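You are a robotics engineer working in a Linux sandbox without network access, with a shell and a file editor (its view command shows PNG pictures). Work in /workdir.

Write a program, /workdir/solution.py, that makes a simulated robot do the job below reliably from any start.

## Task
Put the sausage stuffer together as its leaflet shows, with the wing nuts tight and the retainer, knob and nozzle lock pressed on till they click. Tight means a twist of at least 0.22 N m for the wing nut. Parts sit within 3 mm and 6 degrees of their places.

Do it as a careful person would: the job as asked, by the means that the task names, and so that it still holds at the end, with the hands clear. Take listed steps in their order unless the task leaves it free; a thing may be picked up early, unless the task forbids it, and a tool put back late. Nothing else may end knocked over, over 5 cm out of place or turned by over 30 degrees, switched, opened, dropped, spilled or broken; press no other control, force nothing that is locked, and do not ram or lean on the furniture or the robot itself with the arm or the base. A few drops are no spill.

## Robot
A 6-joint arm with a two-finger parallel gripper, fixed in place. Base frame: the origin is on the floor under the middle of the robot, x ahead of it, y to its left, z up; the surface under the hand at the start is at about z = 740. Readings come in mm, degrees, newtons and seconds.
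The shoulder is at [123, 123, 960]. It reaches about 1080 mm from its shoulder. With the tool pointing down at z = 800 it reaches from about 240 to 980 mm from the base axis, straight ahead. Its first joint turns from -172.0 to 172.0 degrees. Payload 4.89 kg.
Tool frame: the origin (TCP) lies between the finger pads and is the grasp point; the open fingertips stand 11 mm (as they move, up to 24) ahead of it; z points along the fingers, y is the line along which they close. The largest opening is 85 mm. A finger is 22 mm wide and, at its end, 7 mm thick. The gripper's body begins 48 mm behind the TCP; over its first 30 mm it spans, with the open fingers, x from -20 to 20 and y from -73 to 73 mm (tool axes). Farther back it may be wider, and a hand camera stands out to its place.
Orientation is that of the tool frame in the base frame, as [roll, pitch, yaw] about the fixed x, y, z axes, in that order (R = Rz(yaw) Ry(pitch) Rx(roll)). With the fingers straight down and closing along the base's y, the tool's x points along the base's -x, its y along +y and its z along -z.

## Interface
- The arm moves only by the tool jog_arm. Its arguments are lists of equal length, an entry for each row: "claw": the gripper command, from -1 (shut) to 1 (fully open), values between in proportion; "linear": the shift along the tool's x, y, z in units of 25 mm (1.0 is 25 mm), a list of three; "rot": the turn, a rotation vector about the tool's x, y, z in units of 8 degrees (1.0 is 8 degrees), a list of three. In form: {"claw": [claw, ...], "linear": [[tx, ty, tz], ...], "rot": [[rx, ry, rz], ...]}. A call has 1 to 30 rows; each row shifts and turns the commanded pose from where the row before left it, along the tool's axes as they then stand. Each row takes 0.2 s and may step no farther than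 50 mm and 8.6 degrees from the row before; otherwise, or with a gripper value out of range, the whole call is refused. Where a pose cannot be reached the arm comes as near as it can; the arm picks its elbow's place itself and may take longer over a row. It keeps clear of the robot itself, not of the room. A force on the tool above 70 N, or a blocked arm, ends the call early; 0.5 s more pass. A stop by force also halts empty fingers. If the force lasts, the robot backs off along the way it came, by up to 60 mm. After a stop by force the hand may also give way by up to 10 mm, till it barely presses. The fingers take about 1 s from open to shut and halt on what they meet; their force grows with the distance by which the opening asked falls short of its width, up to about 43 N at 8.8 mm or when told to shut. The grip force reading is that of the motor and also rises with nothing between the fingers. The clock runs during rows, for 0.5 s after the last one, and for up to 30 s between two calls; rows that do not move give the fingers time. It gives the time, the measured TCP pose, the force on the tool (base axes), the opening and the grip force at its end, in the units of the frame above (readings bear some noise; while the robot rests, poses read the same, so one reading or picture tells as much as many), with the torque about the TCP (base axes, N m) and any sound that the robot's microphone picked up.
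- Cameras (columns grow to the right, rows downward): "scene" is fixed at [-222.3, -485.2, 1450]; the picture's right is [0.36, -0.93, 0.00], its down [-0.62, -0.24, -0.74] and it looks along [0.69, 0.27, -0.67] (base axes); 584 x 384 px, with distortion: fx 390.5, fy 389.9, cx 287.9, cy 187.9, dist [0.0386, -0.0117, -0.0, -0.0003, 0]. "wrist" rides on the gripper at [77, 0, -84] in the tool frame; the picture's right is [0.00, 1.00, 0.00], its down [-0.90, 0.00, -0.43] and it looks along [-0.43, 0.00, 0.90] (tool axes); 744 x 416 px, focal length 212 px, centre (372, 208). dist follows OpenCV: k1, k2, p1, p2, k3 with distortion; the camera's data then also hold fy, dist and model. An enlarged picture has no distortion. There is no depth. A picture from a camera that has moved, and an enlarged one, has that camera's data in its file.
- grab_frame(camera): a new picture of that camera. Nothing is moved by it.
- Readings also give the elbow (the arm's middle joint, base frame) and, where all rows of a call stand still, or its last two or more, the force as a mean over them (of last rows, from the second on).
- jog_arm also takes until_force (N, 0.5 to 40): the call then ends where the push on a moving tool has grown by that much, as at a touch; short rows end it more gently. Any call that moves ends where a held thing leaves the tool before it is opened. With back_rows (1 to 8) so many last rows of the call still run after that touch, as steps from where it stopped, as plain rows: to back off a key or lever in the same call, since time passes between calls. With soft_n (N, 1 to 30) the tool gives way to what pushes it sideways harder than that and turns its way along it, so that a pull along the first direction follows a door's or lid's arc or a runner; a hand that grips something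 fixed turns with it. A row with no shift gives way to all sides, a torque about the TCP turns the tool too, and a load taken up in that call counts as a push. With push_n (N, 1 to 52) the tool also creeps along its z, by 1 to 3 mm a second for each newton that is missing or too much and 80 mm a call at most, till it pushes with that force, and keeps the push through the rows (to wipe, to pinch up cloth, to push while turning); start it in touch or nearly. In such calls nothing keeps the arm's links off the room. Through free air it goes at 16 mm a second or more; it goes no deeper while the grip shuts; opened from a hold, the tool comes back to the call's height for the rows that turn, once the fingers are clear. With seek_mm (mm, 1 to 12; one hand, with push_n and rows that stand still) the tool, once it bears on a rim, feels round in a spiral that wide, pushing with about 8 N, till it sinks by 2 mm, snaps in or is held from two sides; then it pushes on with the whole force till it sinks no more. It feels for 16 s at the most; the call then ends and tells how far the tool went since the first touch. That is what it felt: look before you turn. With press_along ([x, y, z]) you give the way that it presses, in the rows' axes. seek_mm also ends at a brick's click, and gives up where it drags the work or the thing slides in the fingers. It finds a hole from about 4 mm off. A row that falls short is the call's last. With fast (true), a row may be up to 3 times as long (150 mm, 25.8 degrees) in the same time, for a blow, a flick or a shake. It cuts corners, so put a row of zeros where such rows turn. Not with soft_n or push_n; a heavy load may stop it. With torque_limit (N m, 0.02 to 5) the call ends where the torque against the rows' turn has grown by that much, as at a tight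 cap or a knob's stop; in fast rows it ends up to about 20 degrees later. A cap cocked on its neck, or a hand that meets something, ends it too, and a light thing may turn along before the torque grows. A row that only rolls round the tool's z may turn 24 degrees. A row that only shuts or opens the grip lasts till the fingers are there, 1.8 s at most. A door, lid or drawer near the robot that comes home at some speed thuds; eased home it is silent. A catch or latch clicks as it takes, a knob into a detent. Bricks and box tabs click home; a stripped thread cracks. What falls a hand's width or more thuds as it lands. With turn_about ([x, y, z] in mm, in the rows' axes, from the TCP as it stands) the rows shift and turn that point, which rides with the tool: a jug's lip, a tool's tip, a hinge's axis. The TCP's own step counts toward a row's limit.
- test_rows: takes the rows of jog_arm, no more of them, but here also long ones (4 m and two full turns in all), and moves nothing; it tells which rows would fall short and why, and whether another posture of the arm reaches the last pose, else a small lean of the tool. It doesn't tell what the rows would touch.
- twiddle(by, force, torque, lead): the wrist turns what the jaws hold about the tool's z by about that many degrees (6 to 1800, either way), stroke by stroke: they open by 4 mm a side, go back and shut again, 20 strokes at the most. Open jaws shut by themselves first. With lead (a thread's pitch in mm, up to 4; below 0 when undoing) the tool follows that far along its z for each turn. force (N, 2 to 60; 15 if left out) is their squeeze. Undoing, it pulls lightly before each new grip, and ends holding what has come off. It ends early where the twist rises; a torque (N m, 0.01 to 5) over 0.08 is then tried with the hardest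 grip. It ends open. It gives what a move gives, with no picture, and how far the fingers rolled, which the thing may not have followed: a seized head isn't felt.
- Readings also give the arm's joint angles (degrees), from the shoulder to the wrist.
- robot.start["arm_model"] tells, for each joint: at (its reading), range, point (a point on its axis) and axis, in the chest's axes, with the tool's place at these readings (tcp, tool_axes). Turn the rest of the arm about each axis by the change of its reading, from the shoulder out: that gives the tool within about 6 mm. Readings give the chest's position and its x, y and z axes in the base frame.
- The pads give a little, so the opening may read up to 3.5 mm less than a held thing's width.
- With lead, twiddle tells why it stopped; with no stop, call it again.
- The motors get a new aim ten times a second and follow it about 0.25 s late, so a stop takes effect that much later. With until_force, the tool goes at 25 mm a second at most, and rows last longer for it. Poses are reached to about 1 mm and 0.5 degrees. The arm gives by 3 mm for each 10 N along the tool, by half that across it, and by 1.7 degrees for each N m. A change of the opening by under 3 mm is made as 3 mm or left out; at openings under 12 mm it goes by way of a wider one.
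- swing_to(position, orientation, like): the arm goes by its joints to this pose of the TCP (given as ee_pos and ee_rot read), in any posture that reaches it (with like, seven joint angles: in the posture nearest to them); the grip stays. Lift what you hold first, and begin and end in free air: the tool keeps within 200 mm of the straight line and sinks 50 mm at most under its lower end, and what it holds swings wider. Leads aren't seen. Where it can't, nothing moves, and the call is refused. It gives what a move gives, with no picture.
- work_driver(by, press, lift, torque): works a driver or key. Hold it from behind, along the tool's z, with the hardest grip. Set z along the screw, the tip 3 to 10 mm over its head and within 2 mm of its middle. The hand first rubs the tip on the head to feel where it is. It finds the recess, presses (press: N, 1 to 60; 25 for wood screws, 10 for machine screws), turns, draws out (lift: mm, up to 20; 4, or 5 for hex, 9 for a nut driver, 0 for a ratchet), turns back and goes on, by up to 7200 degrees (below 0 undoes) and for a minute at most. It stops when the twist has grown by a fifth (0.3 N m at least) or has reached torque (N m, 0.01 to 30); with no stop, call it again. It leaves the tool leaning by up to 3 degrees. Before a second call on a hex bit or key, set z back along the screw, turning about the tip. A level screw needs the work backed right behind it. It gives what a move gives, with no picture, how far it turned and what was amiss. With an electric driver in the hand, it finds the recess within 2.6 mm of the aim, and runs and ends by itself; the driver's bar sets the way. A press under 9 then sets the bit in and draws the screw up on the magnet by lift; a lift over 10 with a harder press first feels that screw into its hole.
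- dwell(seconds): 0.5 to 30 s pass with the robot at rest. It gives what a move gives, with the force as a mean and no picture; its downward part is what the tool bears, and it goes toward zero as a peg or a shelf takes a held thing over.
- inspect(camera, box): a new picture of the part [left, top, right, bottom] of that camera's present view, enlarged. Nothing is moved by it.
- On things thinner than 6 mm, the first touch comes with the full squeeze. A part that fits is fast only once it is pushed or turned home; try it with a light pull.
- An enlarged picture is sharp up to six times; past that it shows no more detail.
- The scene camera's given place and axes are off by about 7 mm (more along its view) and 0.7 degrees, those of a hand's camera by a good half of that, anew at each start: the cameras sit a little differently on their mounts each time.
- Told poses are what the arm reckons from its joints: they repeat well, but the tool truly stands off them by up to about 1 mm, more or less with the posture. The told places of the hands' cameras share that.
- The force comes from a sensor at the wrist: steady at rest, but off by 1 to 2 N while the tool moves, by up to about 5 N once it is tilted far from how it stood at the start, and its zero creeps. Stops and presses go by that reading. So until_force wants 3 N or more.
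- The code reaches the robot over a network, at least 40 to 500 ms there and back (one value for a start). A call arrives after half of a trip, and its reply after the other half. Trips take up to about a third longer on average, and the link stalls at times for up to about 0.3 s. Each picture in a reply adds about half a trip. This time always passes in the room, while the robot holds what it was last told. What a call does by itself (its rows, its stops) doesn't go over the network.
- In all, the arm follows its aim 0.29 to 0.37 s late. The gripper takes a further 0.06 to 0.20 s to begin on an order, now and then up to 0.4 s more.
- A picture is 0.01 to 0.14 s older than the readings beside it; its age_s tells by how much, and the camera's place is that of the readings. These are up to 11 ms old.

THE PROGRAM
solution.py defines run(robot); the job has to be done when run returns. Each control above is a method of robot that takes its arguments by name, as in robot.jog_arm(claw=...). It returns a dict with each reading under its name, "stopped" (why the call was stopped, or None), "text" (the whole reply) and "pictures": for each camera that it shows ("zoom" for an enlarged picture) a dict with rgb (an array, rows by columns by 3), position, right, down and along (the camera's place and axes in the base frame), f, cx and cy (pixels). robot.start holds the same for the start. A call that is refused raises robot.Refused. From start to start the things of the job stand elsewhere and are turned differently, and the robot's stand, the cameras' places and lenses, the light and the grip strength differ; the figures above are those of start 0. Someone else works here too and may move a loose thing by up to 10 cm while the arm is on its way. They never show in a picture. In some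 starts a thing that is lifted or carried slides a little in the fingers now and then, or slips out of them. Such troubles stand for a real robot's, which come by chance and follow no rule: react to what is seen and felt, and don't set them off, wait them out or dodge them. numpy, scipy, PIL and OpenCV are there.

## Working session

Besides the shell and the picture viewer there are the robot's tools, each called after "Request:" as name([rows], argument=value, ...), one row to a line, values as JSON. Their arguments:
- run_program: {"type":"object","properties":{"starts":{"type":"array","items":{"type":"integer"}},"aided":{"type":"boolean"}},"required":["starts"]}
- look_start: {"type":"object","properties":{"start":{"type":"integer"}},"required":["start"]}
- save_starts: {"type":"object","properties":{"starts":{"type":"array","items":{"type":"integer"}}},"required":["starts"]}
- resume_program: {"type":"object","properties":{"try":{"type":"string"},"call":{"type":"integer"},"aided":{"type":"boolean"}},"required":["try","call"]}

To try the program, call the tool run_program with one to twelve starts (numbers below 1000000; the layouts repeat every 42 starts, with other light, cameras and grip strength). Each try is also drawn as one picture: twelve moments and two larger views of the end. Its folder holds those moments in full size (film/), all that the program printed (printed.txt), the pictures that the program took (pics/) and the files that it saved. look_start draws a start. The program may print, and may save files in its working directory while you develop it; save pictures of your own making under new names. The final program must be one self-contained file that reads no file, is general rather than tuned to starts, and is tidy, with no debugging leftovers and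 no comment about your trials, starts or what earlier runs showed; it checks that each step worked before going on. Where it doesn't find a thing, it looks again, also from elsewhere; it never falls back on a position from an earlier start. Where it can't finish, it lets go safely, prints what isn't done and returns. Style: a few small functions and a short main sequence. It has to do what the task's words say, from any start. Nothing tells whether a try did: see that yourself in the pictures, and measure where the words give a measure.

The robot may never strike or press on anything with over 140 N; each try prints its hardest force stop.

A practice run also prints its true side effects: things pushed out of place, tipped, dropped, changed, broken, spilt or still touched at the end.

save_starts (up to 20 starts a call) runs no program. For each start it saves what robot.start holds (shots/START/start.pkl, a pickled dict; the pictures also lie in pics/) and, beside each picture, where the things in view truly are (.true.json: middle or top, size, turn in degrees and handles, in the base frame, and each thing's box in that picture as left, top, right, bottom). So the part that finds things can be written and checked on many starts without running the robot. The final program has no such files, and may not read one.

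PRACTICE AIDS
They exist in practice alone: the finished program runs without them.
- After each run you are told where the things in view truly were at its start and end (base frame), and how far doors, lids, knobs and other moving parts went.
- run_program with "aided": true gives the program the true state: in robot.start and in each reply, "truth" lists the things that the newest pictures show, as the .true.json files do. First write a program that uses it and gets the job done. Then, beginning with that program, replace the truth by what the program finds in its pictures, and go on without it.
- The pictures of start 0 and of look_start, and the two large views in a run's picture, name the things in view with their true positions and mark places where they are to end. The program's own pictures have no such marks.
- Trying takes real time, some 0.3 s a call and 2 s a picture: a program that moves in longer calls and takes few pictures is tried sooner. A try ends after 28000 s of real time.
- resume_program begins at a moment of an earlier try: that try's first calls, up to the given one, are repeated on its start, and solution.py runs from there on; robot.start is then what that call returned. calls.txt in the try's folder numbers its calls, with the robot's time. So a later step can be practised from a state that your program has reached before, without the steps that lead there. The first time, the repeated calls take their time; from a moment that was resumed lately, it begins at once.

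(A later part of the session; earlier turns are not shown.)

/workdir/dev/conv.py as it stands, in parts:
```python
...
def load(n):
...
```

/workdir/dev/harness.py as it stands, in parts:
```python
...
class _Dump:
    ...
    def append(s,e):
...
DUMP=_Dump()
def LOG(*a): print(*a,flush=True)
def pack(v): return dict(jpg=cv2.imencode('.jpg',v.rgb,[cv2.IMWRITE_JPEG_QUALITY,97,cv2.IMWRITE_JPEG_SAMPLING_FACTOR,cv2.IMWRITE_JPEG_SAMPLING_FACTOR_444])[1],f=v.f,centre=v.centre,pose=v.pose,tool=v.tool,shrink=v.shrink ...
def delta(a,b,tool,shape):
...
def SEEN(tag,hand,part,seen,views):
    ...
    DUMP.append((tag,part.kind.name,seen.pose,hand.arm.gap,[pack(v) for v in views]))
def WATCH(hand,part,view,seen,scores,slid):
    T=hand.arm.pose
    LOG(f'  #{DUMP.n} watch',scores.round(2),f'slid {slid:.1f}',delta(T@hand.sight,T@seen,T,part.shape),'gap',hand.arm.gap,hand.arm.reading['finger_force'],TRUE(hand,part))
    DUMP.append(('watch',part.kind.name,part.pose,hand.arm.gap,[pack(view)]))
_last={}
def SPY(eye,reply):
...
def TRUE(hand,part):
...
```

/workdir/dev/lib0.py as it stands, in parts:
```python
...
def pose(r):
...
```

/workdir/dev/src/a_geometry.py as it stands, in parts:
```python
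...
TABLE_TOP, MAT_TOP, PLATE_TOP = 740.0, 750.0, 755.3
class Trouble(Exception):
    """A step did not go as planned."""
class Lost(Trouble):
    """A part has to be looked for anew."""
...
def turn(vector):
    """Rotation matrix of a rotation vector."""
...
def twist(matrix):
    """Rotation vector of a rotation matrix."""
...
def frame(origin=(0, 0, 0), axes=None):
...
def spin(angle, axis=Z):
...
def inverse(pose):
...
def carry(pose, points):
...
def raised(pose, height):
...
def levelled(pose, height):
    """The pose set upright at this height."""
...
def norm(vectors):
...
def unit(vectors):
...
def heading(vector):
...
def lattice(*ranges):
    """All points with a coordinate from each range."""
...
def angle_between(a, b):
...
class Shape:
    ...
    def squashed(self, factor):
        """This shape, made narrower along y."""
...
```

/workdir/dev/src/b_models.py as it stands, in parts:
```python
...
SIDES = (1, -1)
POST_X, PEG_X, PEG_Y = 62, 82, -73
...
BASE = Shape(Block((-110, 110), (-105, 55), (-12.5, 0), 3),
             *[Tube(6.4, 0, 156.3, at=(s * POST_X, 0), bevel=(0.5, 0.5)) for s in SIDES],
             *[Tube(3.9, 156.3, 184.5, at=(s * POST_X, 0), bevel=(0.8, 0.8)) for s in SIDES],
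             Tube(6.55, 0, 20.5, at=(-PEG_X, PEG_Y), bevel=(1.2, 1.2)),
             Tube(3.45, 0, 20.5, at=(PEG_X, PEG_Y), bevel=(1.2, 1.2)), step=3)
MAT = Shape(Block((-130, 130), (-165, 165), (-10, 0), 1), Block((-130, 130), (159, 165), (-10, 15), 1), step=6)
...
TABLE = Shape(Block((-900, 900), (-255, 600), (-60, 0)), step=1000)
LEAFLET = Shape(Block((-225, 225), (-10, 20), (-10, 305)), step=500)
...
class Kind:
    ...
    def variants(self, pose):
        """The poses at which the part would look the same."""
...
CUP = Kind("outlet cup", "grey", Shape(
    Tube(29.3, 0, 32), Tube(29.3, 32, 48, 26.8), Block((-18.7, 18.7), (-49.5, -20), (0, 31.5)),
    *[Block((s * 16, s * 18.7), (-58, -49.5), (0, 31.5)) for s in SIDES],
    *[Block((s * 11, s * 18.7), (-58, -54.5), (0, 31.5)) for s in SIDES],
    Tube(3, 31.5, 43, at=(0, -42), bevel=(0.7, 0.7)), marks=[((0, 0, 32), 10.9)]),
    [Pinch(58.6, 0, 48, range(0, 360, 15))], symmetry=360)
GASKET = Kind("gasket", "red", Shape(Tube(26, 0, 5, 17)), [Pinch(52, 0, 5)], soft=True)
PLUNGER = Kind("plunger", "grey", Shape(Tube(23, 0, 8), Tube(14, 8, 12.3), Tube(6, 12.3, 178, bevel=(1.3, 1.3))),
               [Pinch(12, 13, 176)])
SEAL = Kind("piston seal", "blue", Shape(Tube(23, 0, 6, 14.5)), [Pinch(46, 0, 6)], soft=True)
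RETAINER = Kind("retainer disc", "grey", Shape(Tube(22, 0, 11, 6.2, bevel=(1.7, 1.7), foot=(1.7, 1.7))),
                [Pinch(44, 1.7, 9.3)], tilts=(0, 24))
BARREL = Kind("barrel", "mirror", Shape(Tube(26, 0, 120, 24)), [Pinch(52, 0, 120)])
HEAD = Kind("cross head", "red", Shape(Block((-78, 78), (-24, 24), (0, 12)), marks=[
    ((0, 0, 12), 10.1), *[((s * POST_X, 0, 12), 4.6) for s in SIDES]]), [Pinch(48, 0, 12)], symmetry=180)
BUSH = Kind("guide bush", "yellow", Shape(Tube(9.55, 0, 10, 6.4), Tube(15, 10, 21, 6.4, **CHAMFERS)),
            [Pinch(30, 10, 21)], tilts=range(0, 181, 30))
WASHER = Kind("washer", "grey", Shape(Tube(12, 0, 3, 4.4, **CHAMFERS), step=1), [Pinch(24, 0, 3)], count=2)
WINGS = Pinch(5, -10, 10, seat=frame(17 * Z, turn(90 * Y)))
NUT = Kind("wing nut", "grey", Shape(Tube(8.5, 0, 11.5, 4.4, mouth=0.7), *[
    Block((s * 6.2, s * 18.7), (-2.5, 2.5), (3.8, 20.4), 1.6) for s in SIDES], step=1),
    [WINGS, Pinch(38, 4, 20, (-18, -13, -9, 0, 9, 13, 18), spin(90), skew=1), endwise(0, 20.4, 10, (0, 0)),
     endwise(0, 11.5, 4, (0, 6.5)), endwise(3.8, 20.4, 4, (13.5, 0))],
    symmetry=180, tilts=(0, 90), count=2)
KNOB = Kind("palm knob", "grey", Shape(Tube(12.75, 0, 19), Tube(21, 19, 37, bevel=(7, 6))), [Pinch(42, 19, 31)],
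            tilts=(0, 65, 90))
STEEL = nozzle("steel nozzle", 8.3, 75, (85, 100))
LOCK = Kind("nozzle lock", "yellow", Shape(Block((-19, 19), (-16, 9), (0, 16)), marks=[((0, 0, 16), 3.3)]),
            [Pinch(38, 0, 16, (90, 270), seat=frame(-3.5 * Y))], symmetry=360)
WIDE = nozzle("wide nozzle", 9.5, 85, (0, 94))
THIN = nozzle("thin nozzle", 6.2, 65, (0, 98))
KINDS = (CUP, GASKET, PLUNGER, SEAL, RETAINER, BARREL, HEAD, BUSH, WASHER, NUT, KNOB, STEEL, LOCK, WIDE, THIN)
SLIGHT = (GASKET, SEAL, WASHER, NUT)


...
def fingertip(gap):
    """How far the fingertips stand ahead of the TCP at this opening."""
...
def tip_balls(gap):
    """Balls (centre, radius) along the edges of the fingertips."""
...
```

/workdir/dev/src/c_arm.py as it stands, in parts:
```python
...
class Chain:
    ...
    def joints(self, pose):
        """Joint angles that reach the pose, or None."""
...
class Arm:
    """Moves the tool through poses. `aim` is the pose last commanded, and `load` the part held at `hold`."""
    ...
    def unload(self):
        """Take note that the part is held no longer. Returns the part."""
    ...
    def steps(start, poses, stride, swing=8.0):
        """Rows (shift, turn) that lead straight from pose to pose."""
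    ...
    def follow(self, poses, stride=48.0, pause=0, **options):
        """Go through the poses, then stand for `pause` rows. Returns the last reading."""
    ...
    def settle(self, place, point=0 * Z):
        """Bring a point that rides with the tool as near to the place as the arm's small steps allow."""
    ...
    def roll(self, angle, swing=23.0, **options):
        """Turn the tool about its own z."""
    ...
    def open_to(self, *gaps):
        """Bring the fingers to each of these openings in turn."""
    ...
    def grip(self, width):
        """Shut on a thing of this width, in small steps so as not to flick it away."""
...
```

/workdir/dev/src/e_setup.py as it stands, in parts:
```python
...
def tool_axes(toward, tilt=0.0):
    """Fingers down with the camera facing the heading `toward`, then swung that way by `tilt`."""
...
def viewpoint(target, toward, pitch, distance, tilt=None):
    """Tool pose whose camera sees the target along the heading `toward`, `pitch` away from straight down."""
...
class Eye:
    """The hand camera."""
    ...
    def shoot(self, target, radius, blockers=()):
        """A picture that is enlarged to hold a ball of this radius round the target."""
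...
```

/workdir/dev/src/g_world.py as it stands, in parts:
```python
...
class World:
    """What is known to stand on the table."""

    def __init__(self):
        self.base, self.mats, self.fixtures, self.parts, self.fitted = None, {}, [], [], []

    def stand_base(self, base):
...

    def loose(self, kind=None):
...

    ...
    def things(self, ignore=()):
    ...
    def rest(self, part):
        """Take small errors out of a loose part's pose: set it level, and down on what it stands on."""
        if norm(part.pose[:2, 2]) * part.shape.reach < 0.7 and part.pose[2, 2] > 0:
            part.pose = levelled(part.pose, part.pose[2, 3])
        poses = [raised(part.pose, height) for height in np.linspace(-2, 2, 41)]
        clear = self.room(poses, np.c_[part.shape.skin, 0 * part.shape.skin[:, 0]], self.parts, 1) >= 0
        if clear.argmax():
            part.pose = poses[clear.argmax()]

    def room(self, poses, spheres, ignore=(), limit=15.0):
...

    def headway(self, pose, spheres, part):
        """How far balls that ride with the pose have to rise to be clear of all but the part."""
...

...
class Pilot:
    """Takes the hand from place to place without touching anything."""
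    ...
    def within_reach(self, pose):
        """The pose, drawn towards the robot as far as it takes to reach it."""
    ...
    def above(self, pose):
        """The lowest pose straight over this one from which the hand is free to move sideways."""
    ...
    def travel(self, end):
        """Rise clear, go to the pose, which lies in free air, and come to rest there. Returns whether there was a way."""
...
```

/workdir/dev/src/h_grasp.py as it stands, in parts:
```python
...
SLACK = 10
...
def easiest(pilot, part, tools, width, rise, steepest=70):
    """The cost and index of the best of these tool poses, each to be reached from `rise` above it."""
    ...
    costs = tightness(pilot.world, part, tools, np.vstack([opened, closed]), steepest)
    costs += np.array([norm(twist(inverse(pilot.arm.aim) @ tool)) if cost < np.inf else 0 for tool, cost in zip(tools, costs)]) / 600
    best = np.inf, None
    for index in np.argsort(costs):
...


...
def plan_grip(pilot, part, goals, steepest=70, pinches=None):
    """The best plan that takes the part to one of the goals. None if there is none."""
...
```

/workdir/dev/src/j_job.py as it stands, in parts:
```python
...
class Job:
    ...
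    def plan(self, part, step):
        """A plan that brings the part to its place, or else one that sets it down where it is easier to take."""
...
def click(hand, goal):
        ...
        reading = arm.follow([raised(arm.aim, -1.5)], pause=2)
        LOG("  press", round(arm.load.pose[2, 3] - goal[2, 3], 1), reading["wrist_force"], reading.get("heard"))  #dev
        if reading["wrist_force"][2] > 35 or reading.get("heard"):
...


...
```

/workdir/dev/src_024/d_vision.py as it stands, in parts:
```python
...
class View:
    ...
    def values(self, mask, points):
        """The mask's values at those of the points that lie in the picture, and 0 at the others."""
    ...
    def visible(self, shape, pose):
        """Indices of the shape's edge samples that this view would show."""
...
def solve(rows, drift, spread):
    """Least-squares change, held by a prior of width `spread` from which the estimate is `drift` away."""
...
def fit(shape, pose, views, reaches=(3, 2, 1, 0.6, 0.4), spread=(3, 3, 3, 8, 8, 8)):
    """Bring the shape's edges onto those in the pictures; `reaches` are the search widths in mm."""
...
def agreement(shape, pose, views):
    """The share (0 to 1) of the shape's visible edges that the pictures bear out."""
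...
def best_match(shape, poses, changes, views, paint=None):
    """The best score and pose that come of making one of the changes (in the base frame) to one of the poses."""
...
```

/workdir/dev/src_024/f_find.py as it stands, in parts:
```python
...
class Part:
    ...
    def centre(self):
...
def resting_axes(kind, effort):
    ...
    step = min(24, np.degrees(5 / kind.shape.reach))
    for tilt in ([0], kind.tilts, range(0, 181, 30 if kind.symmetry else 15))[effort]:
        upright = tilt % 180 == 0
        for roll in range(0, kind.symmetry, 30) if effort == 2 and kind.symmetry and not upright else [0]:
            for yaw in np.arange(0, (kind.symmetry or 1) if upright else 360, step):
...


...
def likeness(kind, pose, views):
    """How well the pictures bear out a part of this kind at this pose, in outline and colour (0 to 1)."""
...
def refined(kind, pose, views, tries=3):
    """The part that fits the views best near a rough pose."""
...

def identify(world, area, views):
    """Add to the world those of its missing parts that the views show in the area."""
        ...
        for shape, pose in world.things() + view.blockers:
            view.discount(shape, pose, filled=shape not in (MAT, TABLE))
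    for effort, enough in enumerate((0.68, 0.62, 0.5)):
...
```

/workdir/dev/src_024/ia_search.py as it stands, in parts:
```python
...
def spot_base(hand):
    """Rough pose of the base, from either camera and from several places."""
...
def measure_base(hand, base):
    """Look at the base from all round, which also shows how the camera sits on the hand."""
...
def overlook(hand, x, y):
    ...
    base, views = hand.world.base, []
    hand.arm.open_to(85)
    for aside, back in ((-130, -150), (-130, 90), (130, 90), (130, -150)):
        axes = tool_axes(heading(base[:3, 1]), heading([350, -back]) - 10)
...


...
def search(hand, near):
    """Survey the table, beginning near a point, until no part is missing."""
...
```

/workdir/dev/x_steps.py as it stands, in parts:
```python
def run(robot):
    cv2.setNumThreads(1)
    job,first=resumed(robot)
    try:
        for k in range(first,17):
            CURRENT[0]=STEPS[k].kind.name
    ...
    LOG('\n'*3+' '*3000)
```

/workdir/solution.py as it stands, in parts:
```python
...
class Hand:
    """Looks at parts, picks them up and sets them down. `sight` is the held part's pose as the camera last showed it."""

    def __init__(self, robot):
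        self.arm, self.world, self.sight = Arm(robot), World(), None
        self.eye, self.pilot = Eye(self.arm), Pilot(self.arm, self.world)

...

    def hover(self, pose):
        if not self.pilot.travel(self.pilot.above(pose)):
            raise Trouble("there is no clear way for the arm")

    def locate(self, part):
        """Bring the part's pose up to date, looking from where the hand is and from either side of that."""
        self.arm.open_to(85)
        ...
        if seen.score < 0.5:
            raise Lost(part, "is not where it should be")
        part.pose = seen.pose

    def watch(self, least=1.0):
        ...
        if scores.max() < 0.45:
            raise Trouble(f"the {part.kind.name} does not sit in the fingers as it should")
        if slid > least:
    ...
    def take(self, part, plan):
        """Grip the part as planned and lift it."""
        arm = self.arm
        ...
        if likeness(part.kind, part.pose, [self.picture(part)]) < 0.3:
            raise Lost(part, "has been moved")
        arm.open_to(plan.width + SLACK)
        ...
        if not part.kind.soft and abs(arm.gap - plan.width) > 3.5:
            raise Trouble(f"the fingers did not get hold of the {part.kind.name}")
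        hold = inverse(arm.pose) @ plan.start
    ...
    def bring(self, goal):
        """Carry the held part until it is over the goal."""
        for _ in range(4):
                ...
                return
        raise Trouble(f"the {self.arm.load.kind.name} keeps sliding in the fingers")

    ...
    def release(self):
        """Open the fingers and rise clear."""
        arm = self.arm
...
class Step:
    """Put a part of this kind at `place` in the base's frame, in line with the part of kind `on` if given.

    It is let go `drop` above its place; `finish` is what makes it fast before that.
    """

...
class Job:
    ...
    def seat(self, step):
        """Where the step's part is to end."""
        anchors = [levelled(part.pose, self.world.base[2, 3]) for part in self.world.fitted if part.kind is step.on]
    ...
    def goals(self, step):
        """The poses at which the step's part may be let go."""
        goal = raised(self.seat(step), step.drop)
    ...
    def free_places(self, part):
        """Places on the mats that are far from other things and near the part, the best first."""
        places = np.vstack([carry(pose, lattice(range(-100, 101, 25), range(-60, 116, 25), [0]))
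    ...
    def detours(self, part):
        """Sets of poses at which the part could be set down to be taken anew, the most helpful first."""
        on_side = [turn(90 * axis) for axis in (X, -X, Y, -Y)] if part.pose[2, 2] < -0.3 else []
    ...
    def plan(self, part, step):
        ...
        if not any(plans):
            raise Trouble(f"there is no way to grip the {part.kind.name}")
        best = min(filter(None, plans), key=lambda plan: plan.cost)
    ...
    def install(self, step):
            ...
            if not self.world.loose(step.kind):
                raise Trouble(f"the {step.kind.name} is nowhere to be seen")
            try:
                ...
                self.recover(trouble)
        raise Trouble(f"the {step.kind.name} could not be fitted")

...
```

```bash
cd /workdir/dev; cp -r src src_025; cat > src/i_hand.py <<'E'


# ---------------------------------------------------------------- handling parts

PECKS = [radius * turn(angle * Z)[0] for radius, count in ((0, 1), (1, 6), (2, 10))
         for angle in np.linspace(0, 360, count, endpoint=False)]


class Hand:
    """Looks at parts, picks them up and sets them down.

    `plan` is the plan by which a part was last taken, and `sight` its pose in the fingers as the camera shows it.
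    """

    def __init__(self, robot):
        self.arm, self.world, self.plan, self.sight = Arm(robot), World(), None, None
        self.eye, self.pilot = Eye(self.arm), Pilot(self.arm, self.world)

    def picture(self, part):
        blockers = [thing for thing in self.world.things([part]) if thing[0] not in (TABLE, LEAFLET)]
        return self.eye.shoot(part.centre, part.shape.reach + 10, blockers)

    def hover(self, pose):
        if not self.pilot.travel(self.pilot.above(pose)):
            raise Trouble("there is no clear way for the arm")

    def confirm(self, part):
        """Make sure, as far as it shows from here, that the part has not been moved."""
        view = self.picture(part)
        SEEN("confirm", self, part, refined(part.kind, part.pose, [view], 0), [view])  #dev
        if len(view.visible(part.shape, part.pose)) > 80 and refined(part.kind, part.pose, [view], 0).score < 0.4:
            raise Lost(part, "has been moved")

    def visit(self, pose):
        """Bring the empty hand over the pose. It comes from high up, and first looks at the taller parts round about."""
        if norm((pose - self.arm.aim)[:2, 3]) > 100:
            self.pilot.climb(self.arm.aim)
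            self.pilot.climb(pose)
            for part in self.world.loose():
                if part.centre[2] > MAT_TOP + 15 and norm((part.centre - pose[:3, 3])[:2]) < 200:
                    self.confirm(part)
        self.hover(pose)

    def locate(self, part, least=0.5):
        """Bring the part's pose up to date, looking from where the hand is and from either side of that."""
        self.arm.open_to(85)
        home, views = self.arm.aim, []
        for shift in np.outer((60, -60, 0), unit(home[:3, 1] * [1, 1, 0])):
            if self.pilot.travel(self.pilot.above(frame(shift) @ home)):
                views.append(self.picture(part))
        seen = level_if_likely(refined(part.kind, part.pose, views), views)
        SEEN("locate", self, part, seen, views)  #dev
        if seen.score < least:
            raise Lost(part, "is not where it should be")
        part.pose, part.score = seen.pose, seen.score

    def sighting(self):
        """The held part's pose in the tool's frame, as the camera shows it."""
        arm, part = self.arm, self.arm.load
        if part.kind.soft:
            part.shape = part.kind.shape.squashed(min(1, arm.gap / self.plan.width))
        view = self.picture(part)
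        slides = lattice(range(-8, 9), [0], range(-8, 9), [0], range(-15, 16, 3), [0]).reshape(-1, 3) @ arm.pose[:3, :3].T
        starts = arm.pose @ self.sight, best_match(part.shape, [part.pose], slides.reshape(-1, 6), [view])[1]
        fits = [fit(part.shape, pose, [view], (2, 1.2, 0.6, 0.4), (3, 3, 3, 5, 5, 5)) for pose in starts]
        scores = np.array([agreement(part.shape, pose, [view]) for pose in fits]) + (0.05, 0)
        WATCH(self, part, view, inverse(arm.pose) @ fits[scores.argmax()], scores)  #dev
        if scores.max() < 0.45:
            raise Trouble(f"the {part.kind.name} does not sit in the fingers as it should")
        return inverse(arm.pose) @ fits[scores.argmax()]

    def slide(self, seen):
        """The slide between the pads that best explains a sighting, and how much of it (mm) the camera can really see.

        One picture tells little about distance, so a slide is taken to go downward where in doubt.
        """
        shape, down = self.arm.load.shape, self.arm.pose[2, :3] * [1, 0, 1]
        before, after = carry(self.sight, shape.centre), carry(seen, shape.centre)
        ray = unit(before - self.eye.mount[:3, 3])
        likely, noise = 16 * np.outer(down, down) + np.diag([2, 0, 2]), 3 * np.outer(ray, ray) + 0.05 * np.eye(3)
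        shift = likely @ np.linalg.solve(likely + noise, after - before)
        slide = frame(before + shift, turn(twist(seen @ inverse(self.sight)) * Y)) @ frame(-before)
        core = carry(self.sight, shape.core)
        LOG(f"     slid {np.percentile(norm(np.cross(carry(slide, core) - core, ray)), 80):.1f}", shift.round(1), twist(slide)[1].round(1))  #dev
        return slide, np.percentile(norm(np.cross(carry(slide, core) - core, ray)), 80)

    def watch(self):
        """Look at the held part, and allow for it if it has slid. Returns whether it has."""
        slide, extent = self.slide(self.sighting())
        if extent > 1:
            self.arm.hold, self.sight = slide @ self.arm.hold, slide @ self.sight
            self.arm.load.pose = self.arm.pose @ self.arm.hold
        return extent > 1

    def reach(self, pose, gap):
        """Come straight down to the pose with the fingers at this opening."""
        arm = self.arm
        arm.open_to(gap)
        if arm.follow([raised(pose, 4)], stride=5, until_force=5)["stopped"]:
            raise Trouble("the fingers met something on their way down")
        arm.shift(pose[:3, 3] - arm.pose[:3, 3], stride=2, pause=2)
        arm.settle(pose[:3, 3])

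    def take(self, part, plan):
        """Grip the part as planned and lift it."""
        arm, self.plan = self.arm, plan
        self.hover(plan.pick)
        self.confirm(part)
        self.reach(plan.pick, plan.width + SLACK)
        floor = self.world.room([plan.pick], tip_balls(plan.width), [part])[0]
        if part.kind in SLIGHT and floor < 4 and plan.pick[2, 2] > -0.999 or floor < 4 and part.kind in SLIGHT:
            arm.shift(-(floor + 3) * Z, stride=1, until_force=4)
        arm.grip(plan.width)
        LOG("  at pick", round(floor, 1), arm.pose[:3, 3] - plan.pick[:3, 3], arm.reading["wrist_force"], arm.gap, arm.reading["finger_force"])  #dev
        if not part.kind.soft and abs(arm.gap - plan.width) > 3.5:
            raise Trouble(f"the fingers did not get hold of the {part.kind.name}")
        hold = inverse(arm.pose) @ plan.start
        hold[1, 3] = (inverse(plan.pick) @ plan.start)[1, 3]
        arm.load, arm.hold, self.sight = part, hold, hold
        arm.follow([], pause=1)
        seen = self.sighting()
        if self.slide(seen)[1] > 3:
            raise Trouble(f"the {part.kind.name} gave way as it was gripped")
        self.sight = seen
        arm.follow([raised(arm.aim, 15)], stride=5)
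        self.hover(arm.aim)
        self.watch()

    def bring(self, goal):
        """Carry the held part until it is over the goal."""
        for _ in range(4):
            self.hover(goal @ inverse(self.arm.hold))
            if not self.watch():
                return
        raise Trouble(f"the {self.arm.load.kind.name} keeps sliding in the fingers")

    def descend(self, goal):
        """Lower the held part over the goal until it or the fingers touch. Returns how far it stays above that."""
        arm, part, lifts = self.arm, self.arm.load, np.arange(0, 8, 0.5)
        room = self.world.room([raised(goal, lift) @ inverse(arm.hold) for lift in lifts], tip_balls(arm.gap), [part])
        place = goal[:3, 3] + lifts[(room > 0).argmax()] * Z
        for _ in range(8):
            height = part.pose[2, 3] - place[2]
            arm.settle(place + height * Z, arm.hold[:3, 3])
            leg = height + 1 if height < 25 else min(height - 12, 58)
            if arm.follow([raised(arm.aim, -leg)], stride=2, until_force=4)["stopped"] or height < 25:
                break
        LOG("  lower", round(part.pose[2, 3] - place[2], 1), "lift", round(place[2] - goal[2, 3], 1), "off", part.pose[:2, 3] - goal[:2, 3], arm.reading["wrist_force"], bool(arm.reading["stopped"]), arm.gap, arm.reading.get("heard"))  #dev
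        return part.pose[2, 3] - place[2]

    def lower(self, goal, slack):
        """Lower the held part to within `slack` of the goal, trying round about where it meets a rim."""
        for count, peck in enumerate(PECKS):
            if self.descend(frame(peck) @ goal) < slack:
                return
            self.arm.shift(3 * Z)
            if count % 6 == 0 and self.watch():
                self.bring(goal)
        raise Trouble(f"the {self.arm.load.kind.name} does not go in")

    def release(self):
        """Open the fingers and rise clear."""
        arm = self.arm
        width = self.plan.width if arm.load else arm.gap
        if arm.load:
            arm.unload()
        arm.open_to(width + SLACK)
        arm.follow([self.pilot.above(raised(arm.aim, 30))], stride=12)

    def put_back(self):
        """Set the held part down where it came from, if there is one, and let go."""
        arm = self.arm
        if arm.load:
            if arm.load.pose[2, 3] - self.plan.start[2, 3] > 5 or norm((arm.load.pose - self.plan.start)[:2, 3]) > 10:
                self.hover(self.plan.start @ inverse(arm.hold))
                arm.follow([raised(self.plan.start, -5) @ inverse(arm.hold)], stride=2, until_force=4)
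        self.release()
E
python3 - <<'E'
import re
p='/workdir/dev/src/i_hand.py';s=open(p).read()
s=s.replace("if part.kind in SLIGHT and floor < 4 and plan.pick[2, 2] > -0.999 or floor < 4 and part.kind in SLIGHT:","if part.kind in SLIGHT and floor < 4:")
open(p,'w').write(s)
E
cat off.py t22.py
```

```text
exec(open('/workdir/dev/load.py').read())
RESUME=None;CACHE=eval(open('/workdir/dev/cache.txt').read());exec(open('/workdir/dev/harness.py').read())
class FakeRobot:
    def __init__(s,i): s.start=pickle.load(open(f'/workdir/shots/{i}/start.pkl','rb'))
    def grab_frame(s,camera): return s.start
def offline(i): return resumed(FakeRobot(i))[0]
exec(open('/workdir/dev/off.py').read())
only=sys.argv[1].split(',')
for i in map(int,sys.argv[2:]):
    job=offline(i);world=job.world;base=world.base;print('start',i)
    for step in STEPS:
        kind=step.kind;c=world.loose(kind)
        if not c: continue
        p=c[0]
        for rep in range(4 if any(o in kind.name for o in only) else 0):
            t=time.time()
            try: pl,direct=job.plan(p,step)
            except Trouble as e: print('  ',e,angle_between(p.pose[:3,2],Z));break
            g=inverse(pl.start)@pl.pick;pp=pl.goal@g;hb=hand_balls(round(pl.width));low=(carry(pl.pick,hb[:,:3])[:,2]-hb[:,3]).min()-carry(p.pose,p.shape.skin)[:,2].min()
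            print(f"  {kind.name:14s} {time.time()-t:4.1f}s {'D' if direct else 'r'} cost {pl.cost:4.1f} w {pl.width:.1f} parttilt {angle_between(p.pose[:3,2],Z):3.0f} pick {angle_between(pl.pick[:3,2],-Z):3.0f} lean {np.degrees(np.arcsin(pl.pick[2,1])):3.0f} place {angle_between(pp[:3,2],-Z):3.0f} cam {heading(inverse(base)[:3,:3]@pp[:3,0]):4.0f} {'low ' if pp[2,0]<-.05 else 'high' if pp[2,0]>.05 else '    '} origin in tool {inverse(g)[:3,3].round(1)} tips over foot {low:.1f}",flush=True)
            p.pose=pl.goal
            if direct: break
        p.pose=job.seat(step);world.fitted.append(p)
```

```bash
cd /workdir/dev; python3 - <<'E'
def sub(p,a,b,n=1):
    p='/workdir/dev/src/'+p;s=open(p).read();assert s.count(a)>=1,(p,a);open(p,'w').write(s.replace(a,b) if n==0 else s.replace(a,b,n))
sub('i_hand.py','''        floor = self.world.room([plan.pick], tip_balls(plan.width), [part])[0]
        if part.kind in SLIGHT and floor < 4:
            arm.shift(-(floor + 3) * Z, stride=1, until_force=4)
''','''        floor = self.world.landing(plan.pick, tip_balls(plan.width + SLACK), [part], 5.5)
        if part.kind in SLIGHT and floor > -5.5:
            arm.shift((floor - 2) * Z, stride=1, until_force=4)
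''')
sub('i_hand.py','''    def descend(self, goal):
        """Lower the held part over the goal until it or the fingers touch. Returns how far it stays above that."""
        arm, part, lifts = self.arm, self.arm.load, np.arange(0, 8, 0.5)
        room = self.world.room([raised(goal, lift) @ inverse(arm.hold) for lift in lifts], tip_balls(arm.gap), [part])
        place = goal[:3, 3] + lifts[(room > 0).argmax()] * Z
''','''    def descend(self, place):
        """Lower the held part's origin on to the place, or until it meets something. Returns how far it stays above."""
        arm, part = self.arm, self.arm.load
''')
sub('i_hand.py','''"lift", round(place[2] - goal[2, 3], 1), "off", part.pose[:2, 3] - goal[:2, 3],''','''"at", carry(inverse(self.world.base), part.pose[:3, 3]).round(1), "off", part.pose[:2, 3] - place[:2],''')
sub('i_hand.py','''        """Lower the held part to within `slack` of the goal, trying round about where it meets a rim."""
        for count, peck in enumerate(PECKS):
            if self.descend(frame(peck) @ goal) < slack:
                return
            self.arm.shift(3 * Z)
''','''        """Lower the held part to the goal, or as near as the fingertips let it, trying round about where it meets a rim."""
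        arm = self.arm
        for count, peck in enumerate(PECKS):
            lift = max(0, self.world.landing(goal @ inverse(arm.hold), tip_balls(arm.gap), [arm.load], 8))
            if self.descend(goal[:3, 3] + lift * Z + peck) < slack:
                return
            arm.shift(3 * Z)
''')
sub('i_hand.py','''        raise Trouble(f"the {self.arm.load.kind.name} does not go in")''','''        raise Trouble(f"the {arm.load.kind.name} does not go in")''')
s=open('/workdir/dev/src/i_hand.py').read()
s=s[:s.index('    def release(self):')]+'''    def release(self):
        """Open the fingers and rise clear."""
        arm = self.arm
        if arm.load:
            arm.unload()
            arm.open_to(self.plan.width + SLACK)
        elif arm.reading["finger_force"] > 5:
            arm.open_to(arm.gap + SLACK)
        arm.follow([self.pilot.above(raised(arm.aim, 30))], stride=12)

    def put_back(self):
        """Set the held part down where it came from, if there is one, and let go."""
        arm = self.arm
        if arm.load and norm((arm.load.pose - self.plan.start)[:3, 3]) > 8:
            self.hover(self.plan.start @ inverse(arm.hold))
            arm.follow([raised(self.plan.start, -5) @ inverse(arm.hold)], stride=2, until_force=4)
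        self.release()
'''
open('/workdir/dev/src/i_hand.py','w').write(s)

sub('g_world.py','''    """What is known to stand on the table."""

    def __init__(self):
        self.base, self.mats, self.fixtures, self.parts, self.fitted = None, {}, [], [], []
''','''    """What is known to stand on the table. `tried` are tool poses at which the present step has been attempted."""

    def __init__(self):
        self.base, self.mats, self.fixtures, self.parts, self.fitted, self.tried = None, {}, [], [], [], []
''')
sub('g_world.py','''        """Take small errors out of a loose part's pose: set it level, and down on what it stands on."""
        if norm(part.pose[:2, 2]) * part.shape.reach < 0.7 and part.pose[2, 2] > 0:
            part.pose = levelled(part.pose, part.pose[2, 3])
        poses = [raised(part.pose, height) for height in np.linspace(-2, 2, 41)]
        clear = self.room(poses, np.c_[part.shape.skin, 0 * part.shape.skin[:, 0]], self.parts, 1) >= 0
        if clear.argmax():
            part.pose = poses[clear.argmax()]
''','''        """Take a small error out of a loose part's height by setting it down on what it stands on."""
        height = self.landing(part.pose, np.c_[part.shape.skin, 0 * part.shape.skin[:, 0]], self.parts, 2)
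        if abs(height) < 2:
            part.pose = raised(part.pose, height)
''')
sub('g_world.py','''    def headway(self''','''    def landing(self, pose, spheres, ignore, span):
        """The height, up to `span` over or under the pose, at which balls that come down with it first touch."""
        heights = np.linspace(span, -span, 41)
        return max(heights[self.room([raised(pose, height) for height in heights], spheres, ignore, 1) <= 0], default=-span)

    def headway(self''')
s=open('/workdir/dev/src/g_world.py').read()
s=s.rstrip('\n')+'''

    def climb(self, pose):
        """Go to a point over the pose that is higher than any loose part can reach, if there is a way."""
        self.travel(self.above(self.within_reach(raised(pose, max(0, MAT_TOP + 250 - pose[2, 3])))))
'''
open('/workdir/dev/src/g_world.py','w').write(s)

sub('h_grasp.py','''    costs += np.array([norm(twist(inverse(pilot.arm.aim) @ tool)) if cost < np.inf else 0 for tool, cost in zip(tools, costs)]) / 600
''','''    for index in np.flatnonzero(costs < np.inf):
        changes = [inverse(other) @ tools[index] for other in (pilot.arm.aim, *pilot.world.tried)]
        costs[index] += norm(twist(changes[0])) / 600 + 2 * sum(norm(c[:3, 3]) < 25 and norm(twist(c)) < 20 for c in changes[1:])
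''')
sub('f_find.py','''def identify(world''','''def level_if_likely(part, views):
    """The part standing level, if the views bear that out as well as its slight tilt; else the part as it is."""
    if part.pose[2, 2] < 0.98:
        return part
    pose = fit(part.shape, levelled(part.pose, part.pose[2, 3]), views, (2, 1.2, 0.6), (3, 3, 3, 0.001, 0.001, 5))
    level = Part(part.kind, pose, likeness(part.kind, pose, views))
    return level if level.score > part.score - 0.03 else part


def identify(world''')
sub('f_find.py','''filled=shape not in (MAT, TABLE))''','''filled=shape not in (MAT, TABLE, BASE))''')
sub('f_find.py','''        for roll in range''','''        for roll in range''')
sub('f_find.py','''range(0, 181, 30 if kind.symmetry else 15))[effort]''','''range(0, 91 if kind in REVERSIBLE else 181, 30 if kind.symmetry else 15))[effort]''')
sub('b_models.py','''SLIGHT = (GASKET, SEAL, WASHER, NUT)
''','''SLIGHT, REVERSIBLE = (GASKET, SEAL, WASHER, NUT), (GASKET, SEAL, RETAINER, BARREL, HEAD, WASHER)
''')
sub('ia_search.py','''    hand.arm.open_to(85)
    for aside''','''    hand.pilot.climb(hand.arm.aim)
    hand.arm.open_to(85)
    for aside''')
E
cat > src/j_job.py <<'E'


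# ---------------------------------------------------------------- making parts fast

def press(hand, part, seat):
    """Press on the part's top with the fingertips until it snaps home."""
    arm, gap = hand.arm, 20
    top = carry(part.pose, part.shape.centre * [1, 1, 2])
    tools = np.array([frame(top + 4 * Z, tool_axes(toward, tilt)) @ frame((10 * np.sign(tilt), 0, -fingertip(gap)))
                      for toward in range(0, 360, 15) for tilt in range(-54, 55, 6)])
    index = easiest(hand.pilot, part, tools, gap, hand.world.headway(seat, part.shape.dots, part) + 20)[1]
    if index is None:
        raise Trouble(f"there is no way to press the {part.kind.name}")
    hand.world.tried.append(tools[index])
    hand.hover(tools[index])
    hand.reach(tools[index], gap)
    LOG("  press tilt", round(angle_between(tools[index][:3, 2], -Z)), "cam", round(heading(hand.world.base[:3, :3].T @ tools[index][:3, 0])))  #dev
    for _ in range(25):
        reading = arm.follow([raised(arm.aim, -2)], pause=2)
        LOG("  press", (arm.pose[:3, 3] - tools[index][:3, 3] + 4 * Z).round(1), reading["wrist_force"], arm.gap, reading.get("heard"))  #dev
        if "snap" in str(reading.get("heard")):
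            return
        if reading["wrist_force"][2] > 36:
            break
    raise Trouble(f"the {part.kind.name} does not click")


def tighten(arm):
    """Turn on in small steps. Returns whether the twist has grown well past what counts as tight."""
    return any(arm.roll(3)["torque"][2] > 0.38 for _ in range(20))


def screw(hand, nut, seat):
    """Run the nut down its stud by half turns, and tighten it."""
    arm = hand.arm
    places = [seat[:3, 3] + (fingertip(WINGS.width) + 14.5 + max(0, nut.pose[2, 3] - seat[2, 3] - 0.6 * stroke)) * Z
              for stroke in range(1, 23)]
    tool = min((frame(places[0], tool_axes(heading(side * nut.pose[:3, 0]))) for side in SIDES),
               key=lambda tool: abs(arm.chain.joints(tool)[5]))
    hand.hover(tool)
    hand.reach(tool, 48)
    for place in places:
        arm.settle(place)
        arm.open_to(12, -5)
        if abs(arm.gap - WINGS.width) > 3:
            raise Trouble("the fingers did not get hold of the wing nut")
        stopped = arm.roll(max(10, 90 - arm.joints[5]), 15, push_n=3, torque_limit=0.15)["stopped"]
        LOG("  stroke", carry(inverse(hand.world.base), arm.pose[:3, 3]), arm.joints[5], arm.gap, arm.reading["wrist_force"], arm.reading["torque"], arm.reading.get("heard"), bool(stopped))  #dev
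        if stopped and tighten(arm):
            LOG("  tight", arm.joints[5], arm.reading["torque"], arm.reading.get("heard"))  #dev
            return
        arm.open_to(48)
        if arm.joints[5] > 0:
            arm.roll(-180)
    raise Trouble("the wing nut does not get tight")


# ---------------------------------------------------------------- the job

class Step:
    """Put a part of this kind at `place` in the base's frame, in line with the part of kind `on` if given.

    The part stands `proud` of its place until `finish` makes it fast, and may be let go `drop` higher still.
    """

    def __init__(self, kind, place, on=None, drop=0, proud=0, finish=None, axes=None):
        self.kind, self.place, self.on, self.drop, self.proud, self.finish = kind, frame(place, axes), on, drop, proud, finish


STEPS = [
    Step(CUP, (0, 0, 0)),
    Step(GASKET, (0, 0, 31.5), CUP, drop=15.5),
    Step(PLUNGER, (0, 0, 37), CUP),
    Step(SEAL, (0, 0, 45), PLUNGER, drop=1.5),
    Step(RETAINER, (0, 0, 51), PLUNGER, proud=1, finish=press),
    Step(BARREL, (0, 0, 37), CUP),
    Step(HEAD, (0, 0, 157)),
    Step(BUSH, (0, 0, 159), HEAD),
    *[Step(WASHER, (side * POST_X, 0, 169), drop=6) for side in SIDES],
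    *[Step(NUT, (side * POST_X, 0, 172), proud=7.5, finish=screw) for side in SIDES],
    Step(KNOB, (0, 0, 201), BUSH, proud=1, finish=press),
    Step(STEEL, (0, -50.5, 16), CUP, axes=turn(90 * X)),
    Step(LOCK, (0, -42, 32), CUP, proud=1, finish=press),
    Step(WIDE, (-PEG_X, PEG_Y, 0)),
    Step(THIN, (PEG_X, PEG_Y, 0))]


class Job:
    def __init__(self, robot):
        self.hand, self.troubles = Hand(robot), (Trouble, robot.Refused)
        self.arm, self.world, self.pilot = self.hand.arm, self.hand.world, self.hand.pilot

    def prepare(self):
        """Find the base and the parts."""
        if not any(measure_base(self.hand, spot_base(self.hand)) for _ in range(3)):
            raise Trouble("the stuffer's base cannot be made out")
        search(self.hand, self.arm.pose[:3, 3])

    def anchor(self, step):
        return next((part for part in self.world.fitted if part.kind is step.on), None)

    def seat(self, step):
        """Where the step's part is to end."""
        anchor, base = self.anchor(step), self.world.base
        return (levelled(anchor.pose, base[2, 3]) if anchor else base) @ step.place

    def sits(self, part, step, proud):
        """Whether the part is in the step's place, or no more than `proud` above it."""
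        seat, axes = self.seat(step), [0, 2] if part.kind in (CUP, HEAD, LOCK) else [2]
        offset = part.centre - carry(seat, part.shape.centre)
        angle = min(max(angle_between(pose[:3, k], seat[:3, k]) for k in axes) for pose in part.kind.variants(part.pose))
        return norm(offset - np.clip(offset[2], 0, proud) * Z) < 3 and angle < 6

    def goals(self, step):
        """The poses at which the step's part may be let go."""
        goal = raised(self.seat(step), step.proud + step.drop)
        return [goal @ spin(angle) for angle in range(0, 360, 15)] if step.kind is NUT else step.kind.variants(goal)

    def free_places(self, part):
        """Places on the mats that are far from other things and near the part, the best first."""
        places = np.vstack([carry(mat, lattice(range(-100, 101, 25), range(-60, 116, 25), [0])) for mat in self.world.mats.values()])
        room = np.min([norm((places - other.centre)[:, :2]) - other.shape.reach
                       for other in self.world.parts if other is not part], axis=0)
        return places[np.argsort(0.1 * norm(places - part.centre) - np.minimum(room, 80))]

    def detours(self, part):
        """Sets of poses at which the part could be set down to be taken anew, the most helpful first."""
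        on_side = [turn(90 * axis) for axis in (X, -X, Y, -Y)] if part.pose[2, 2] < -0.3 else []
        for ways in filter(None, ([np.eye(3)], on_side, [part.kind.variants(part.pose)[0][:3, :3]])):
            rests = [frame(axes=turn(yaw * Z) @ way) @ frame(-part.shape.centre) for way in ways for yaw in range(0, 360, 15)]
            rests = [raised(rest, -carry(rest, part.shape.skin)[:, 2].min()) for rest in rests]
            for place in self.free_places(part)[[0, 6]]:
                yield [frame(place) @ rest for rest in rests
                       if abs(rest[2, 2]) > 0.95 or angle_between(rest[:2, 2], -place[:2]) < 35]

    def plan(self, part, step):
        """A plan that brings the part to its place or else to where it is easier to take, and whether it is the former."""
        self.world.rest(part)
        direct = plan_grip(self.pilot, part, self.goals(step), *((3, [WINGS]) if step.kind is NUT else ()))
        plans = [direct]
        for goals in self.detours(part):
            if any(plan and plan.cost < 12 + 2 * len(self.world.tried) for plan in plans):
                break
            plans.append(plan_grip(self.pilot, part, goals))
        if not any(plans):
            raise Trouble(f"there is no way to grip the {part.kind.name}")
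        best = min(filter(None, plans), key=lambda plan: plan.cost)
        return best, best is direct

    def review(self, part):
        """Look at a part on the base from the front."""
        self.hand.visit(viewpoint(part.centre, heading(self.world.base[:3, 1]), 30, 150))
        self.hand.locate(part)

    def move(self, part, step):
        """Take the part to its place, or to where it is easier to take, and see where it has come to rest."""
        hand = self.hand
        hand.visit(raised(self.plan(part, step)[0].pick, 40))
        hand.locate(part, np.clip(part.score - 0.1, 0.5, 0.62))
        plan, direct = self.plan(part, step)
        LOG("  plan", direct, round(plan.cost, 1), "w", plan.width, "tilt", round(angle_between(plan.pick[:3, 2], -Z)), "origin in tool", (inverse(plan.pick) @ plan.start)[:3, 3])  #dev
        self.world.tried += [plan.pick, plan.goal @ inverse(plan.start) @ plan.pick]
        hand.take(part, plan)
        hand.bring(plan.goal)
        try:
            hand.lower(plan.goal, 2 if direct else 8)
        except Lost as lost:
            print(f"Looking where it fell: {lost}.")
        hand.release()
        part.pose = raised(plan.goal, -step.drop * direct)
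        hand.locate(part)

    def attempt(self, step):
        """Work on the step with the next part of its kind. Returns whether the step is done."""
        if not self.world.loose(step.kind):
            search(self.hand, self.arm.pose[:3, 3])
        if not self.world.loose(step.kind):
            raise Trouble(f"the {step.kind.name} is nowhere to be seen")
        part = max(self.world.loose(step.kind), key=lambda part: self.sits(part, step, step.proud))
        if self.sits(part, step, step.proud):
            self.review(part)
        else:
            self.move(part, step)
        if step.finish and self.sits(part, step, step.proud):
            step.finish(self.hand, part, self.seat(step))
            self.hand.release()
            part.pose = frame(self.seat(step)[:3, 3], self.arm.pose[:3, :3] @ turn(180 * Y) if part.kind is NUT else part.pose[:3, :3])
            self.hand.locate(part)
        LOG("  result", self.sits(part, step, 0), (inverse(self.seat(step)) @ part.pose)[:3, 3], round(angle_between(self.seat(step)[:3, 2], part.pose[:3, 2]), 1))  #dev
        if self.sits(part, step, 0):
            self.world.fitted.append(part)
        return part in self.world.fitted

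    def recover(self, step, trouble):
        """Free the hand, and look again for what is lost, or at the part that the step builds on."""
        self.hand.put_back()
        if isinstance(trouble, Lost) and trouble.part in self.world.loose():
            self.world.parts.remove(trouble.part)
            search(self.hand, trouble.part.centre)
        elif self.anchor(step):
            self.review(self.anchor(step))

    def install(self, step):
        """Fit the step's part, trying again after any trouble."""
        self.world.tried, trouble = [], None
        for _ in range(12):
            try:
                if trouble:
                    self.recover(step, trouble)
                trouble = None
                if self.attempt(step):
                    return
            except self.troubles as fresh:
                print(f"Trying again: {fresh}.")
                trouble = fresh
        raise Trouble(f"the {step.kind.name} could not be fitted")

    def withdraw(self):
        """Let go, and take the hand well clear."""
        try:
            self.hand.put_back()
        except self.troubles:
            self.hand.release()
        self.arm.follow([self.pilot.within_reach(raised(self.arm.aim, max(0, 1080 - self.arm.aim[2, 3])))], stride=20)
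E
cat > src/k_main.py <<'E'


def run(robot):
    job, done = Job(robot), 0
    try:
        job.prepare()
        for step in STEPS:
            job.install(step)
            done += 1
        print("The sausage stuffer is put together.")
    except job.troubles as trouble:
        print(f"Stopped: {trouble}. Not fitted: {', '.join(step.kind.name for step in STEPS[done:])}.")
    job.withdraw()
E
python3 - <<'E'
p='/workdir/dev/harness.py';s=open(p).read()
a=s.index('def WATCH');b=s.index('_last={}')
s=s[:a]+'''def WATCH(hand,part,view,seen,scores):
    T=hand.arm.pose
    LOG(f'  #{DUMP.n} watch',scores.round(2),delta(T@hand.sight,T@seen,T,part.shape),'gap',hand.arm.gap,hand.arm.reading['finger_force'],TRUE(hand,part))
    DUMP.append(('watch',part.kind.name,T@seen,hand.arm.gap,[pack(view)]))
'''+s[b:]
open(p,'w').write(s)
E
cat load.py; python3 build.py x_steps.py && OMP_NUM_THREADS=1 timeout 500 python3 t22.py cup,gasket,plunger,seal,retainer,barrel,head,bush,washer,nut,knob,nozzle 2
```

```text
import glob,pickle,sys,json,time
from PIL import Image,ImageDraw
for _p in sorted(glob.glob('/workdir/dev/src/*.py')): exec(compile(open(_p).read(),_p,'exec'))
np.set_printoptions(suppress=True,linewidth=200,precision=2)
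def draw(view,items,gamma=0.7,scale=1):
    im=(255*(view.rgb/255.)**gamma).astype('u1')
    if scale!=1: im=cv2.resize(im,None,fx=scale,fy=scale,interpolation=cv2.INTER_CUBIC)
    for shape,pose in items:
        k=view.visible(shape,pose)
        if len(k):
            for u,v in ((view.project(shape,pose,k)[1]+.5)*scale).astype(int): im[v:v+1+(scale>1),u:u+1+(scale>1)]=(0,255,255)
    return im
def crop(view,shape,pose,size=300,show=True,pad=.6):
    im=draw(view,[(shape,pose)] if show else [],scale=2);uv=view.locate(carry(pose,shape.skin))*2;c=(uv.min(0)+uv.max(0))/2;r=min((uv.max(0)-uv.min(0)).max()*pad,800)
    return Image.fromarray(im).crop((c[0]-r,c[1]-r,c[0]+r,c[1]+r)).resize((size,size),Image.LANCZOS).rotate(180)
def sheet(ims,cols,out='/workdir/dev/m.png',labels=None):
    ims=[Image.fromarray(i) if isinstance(i,np.ndarray) else i for i in ims]
    w=max(i.width for i in ims);h=max(i.height for i in ims);S=Image.new('RGB',(cols*w,h*((len(ims)+cols-1)//cols)))
    for k,im in enumerate(ims):
        S.paste(im,(k%cols*w,k//cols*h))
        if labels: ImageDraw.Draw(S).text((k%cols*w+3,k//cols*h+2),str(labels[k]),fill=(255,255,0))
    S.save(out)Traceback (most recent call last):
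  File "/workdir/dev/t22.py", line 4, in <module>
    job=offline(i);world=job.world;base=world.base;print('start',i)
  File "<string>", line 6, in offline
  File "<string>", line 44, in resumed
  File "/workdir/dev/src/j_job.py", line 90, in __init__
    self.hand, self.troubles = Hand(robot), (Trouble, robot.Refused)
                                                      ^^^^^^^^^^^^^
AttributeError: 'FakeRobot' object has no attribute 'Refused'
```

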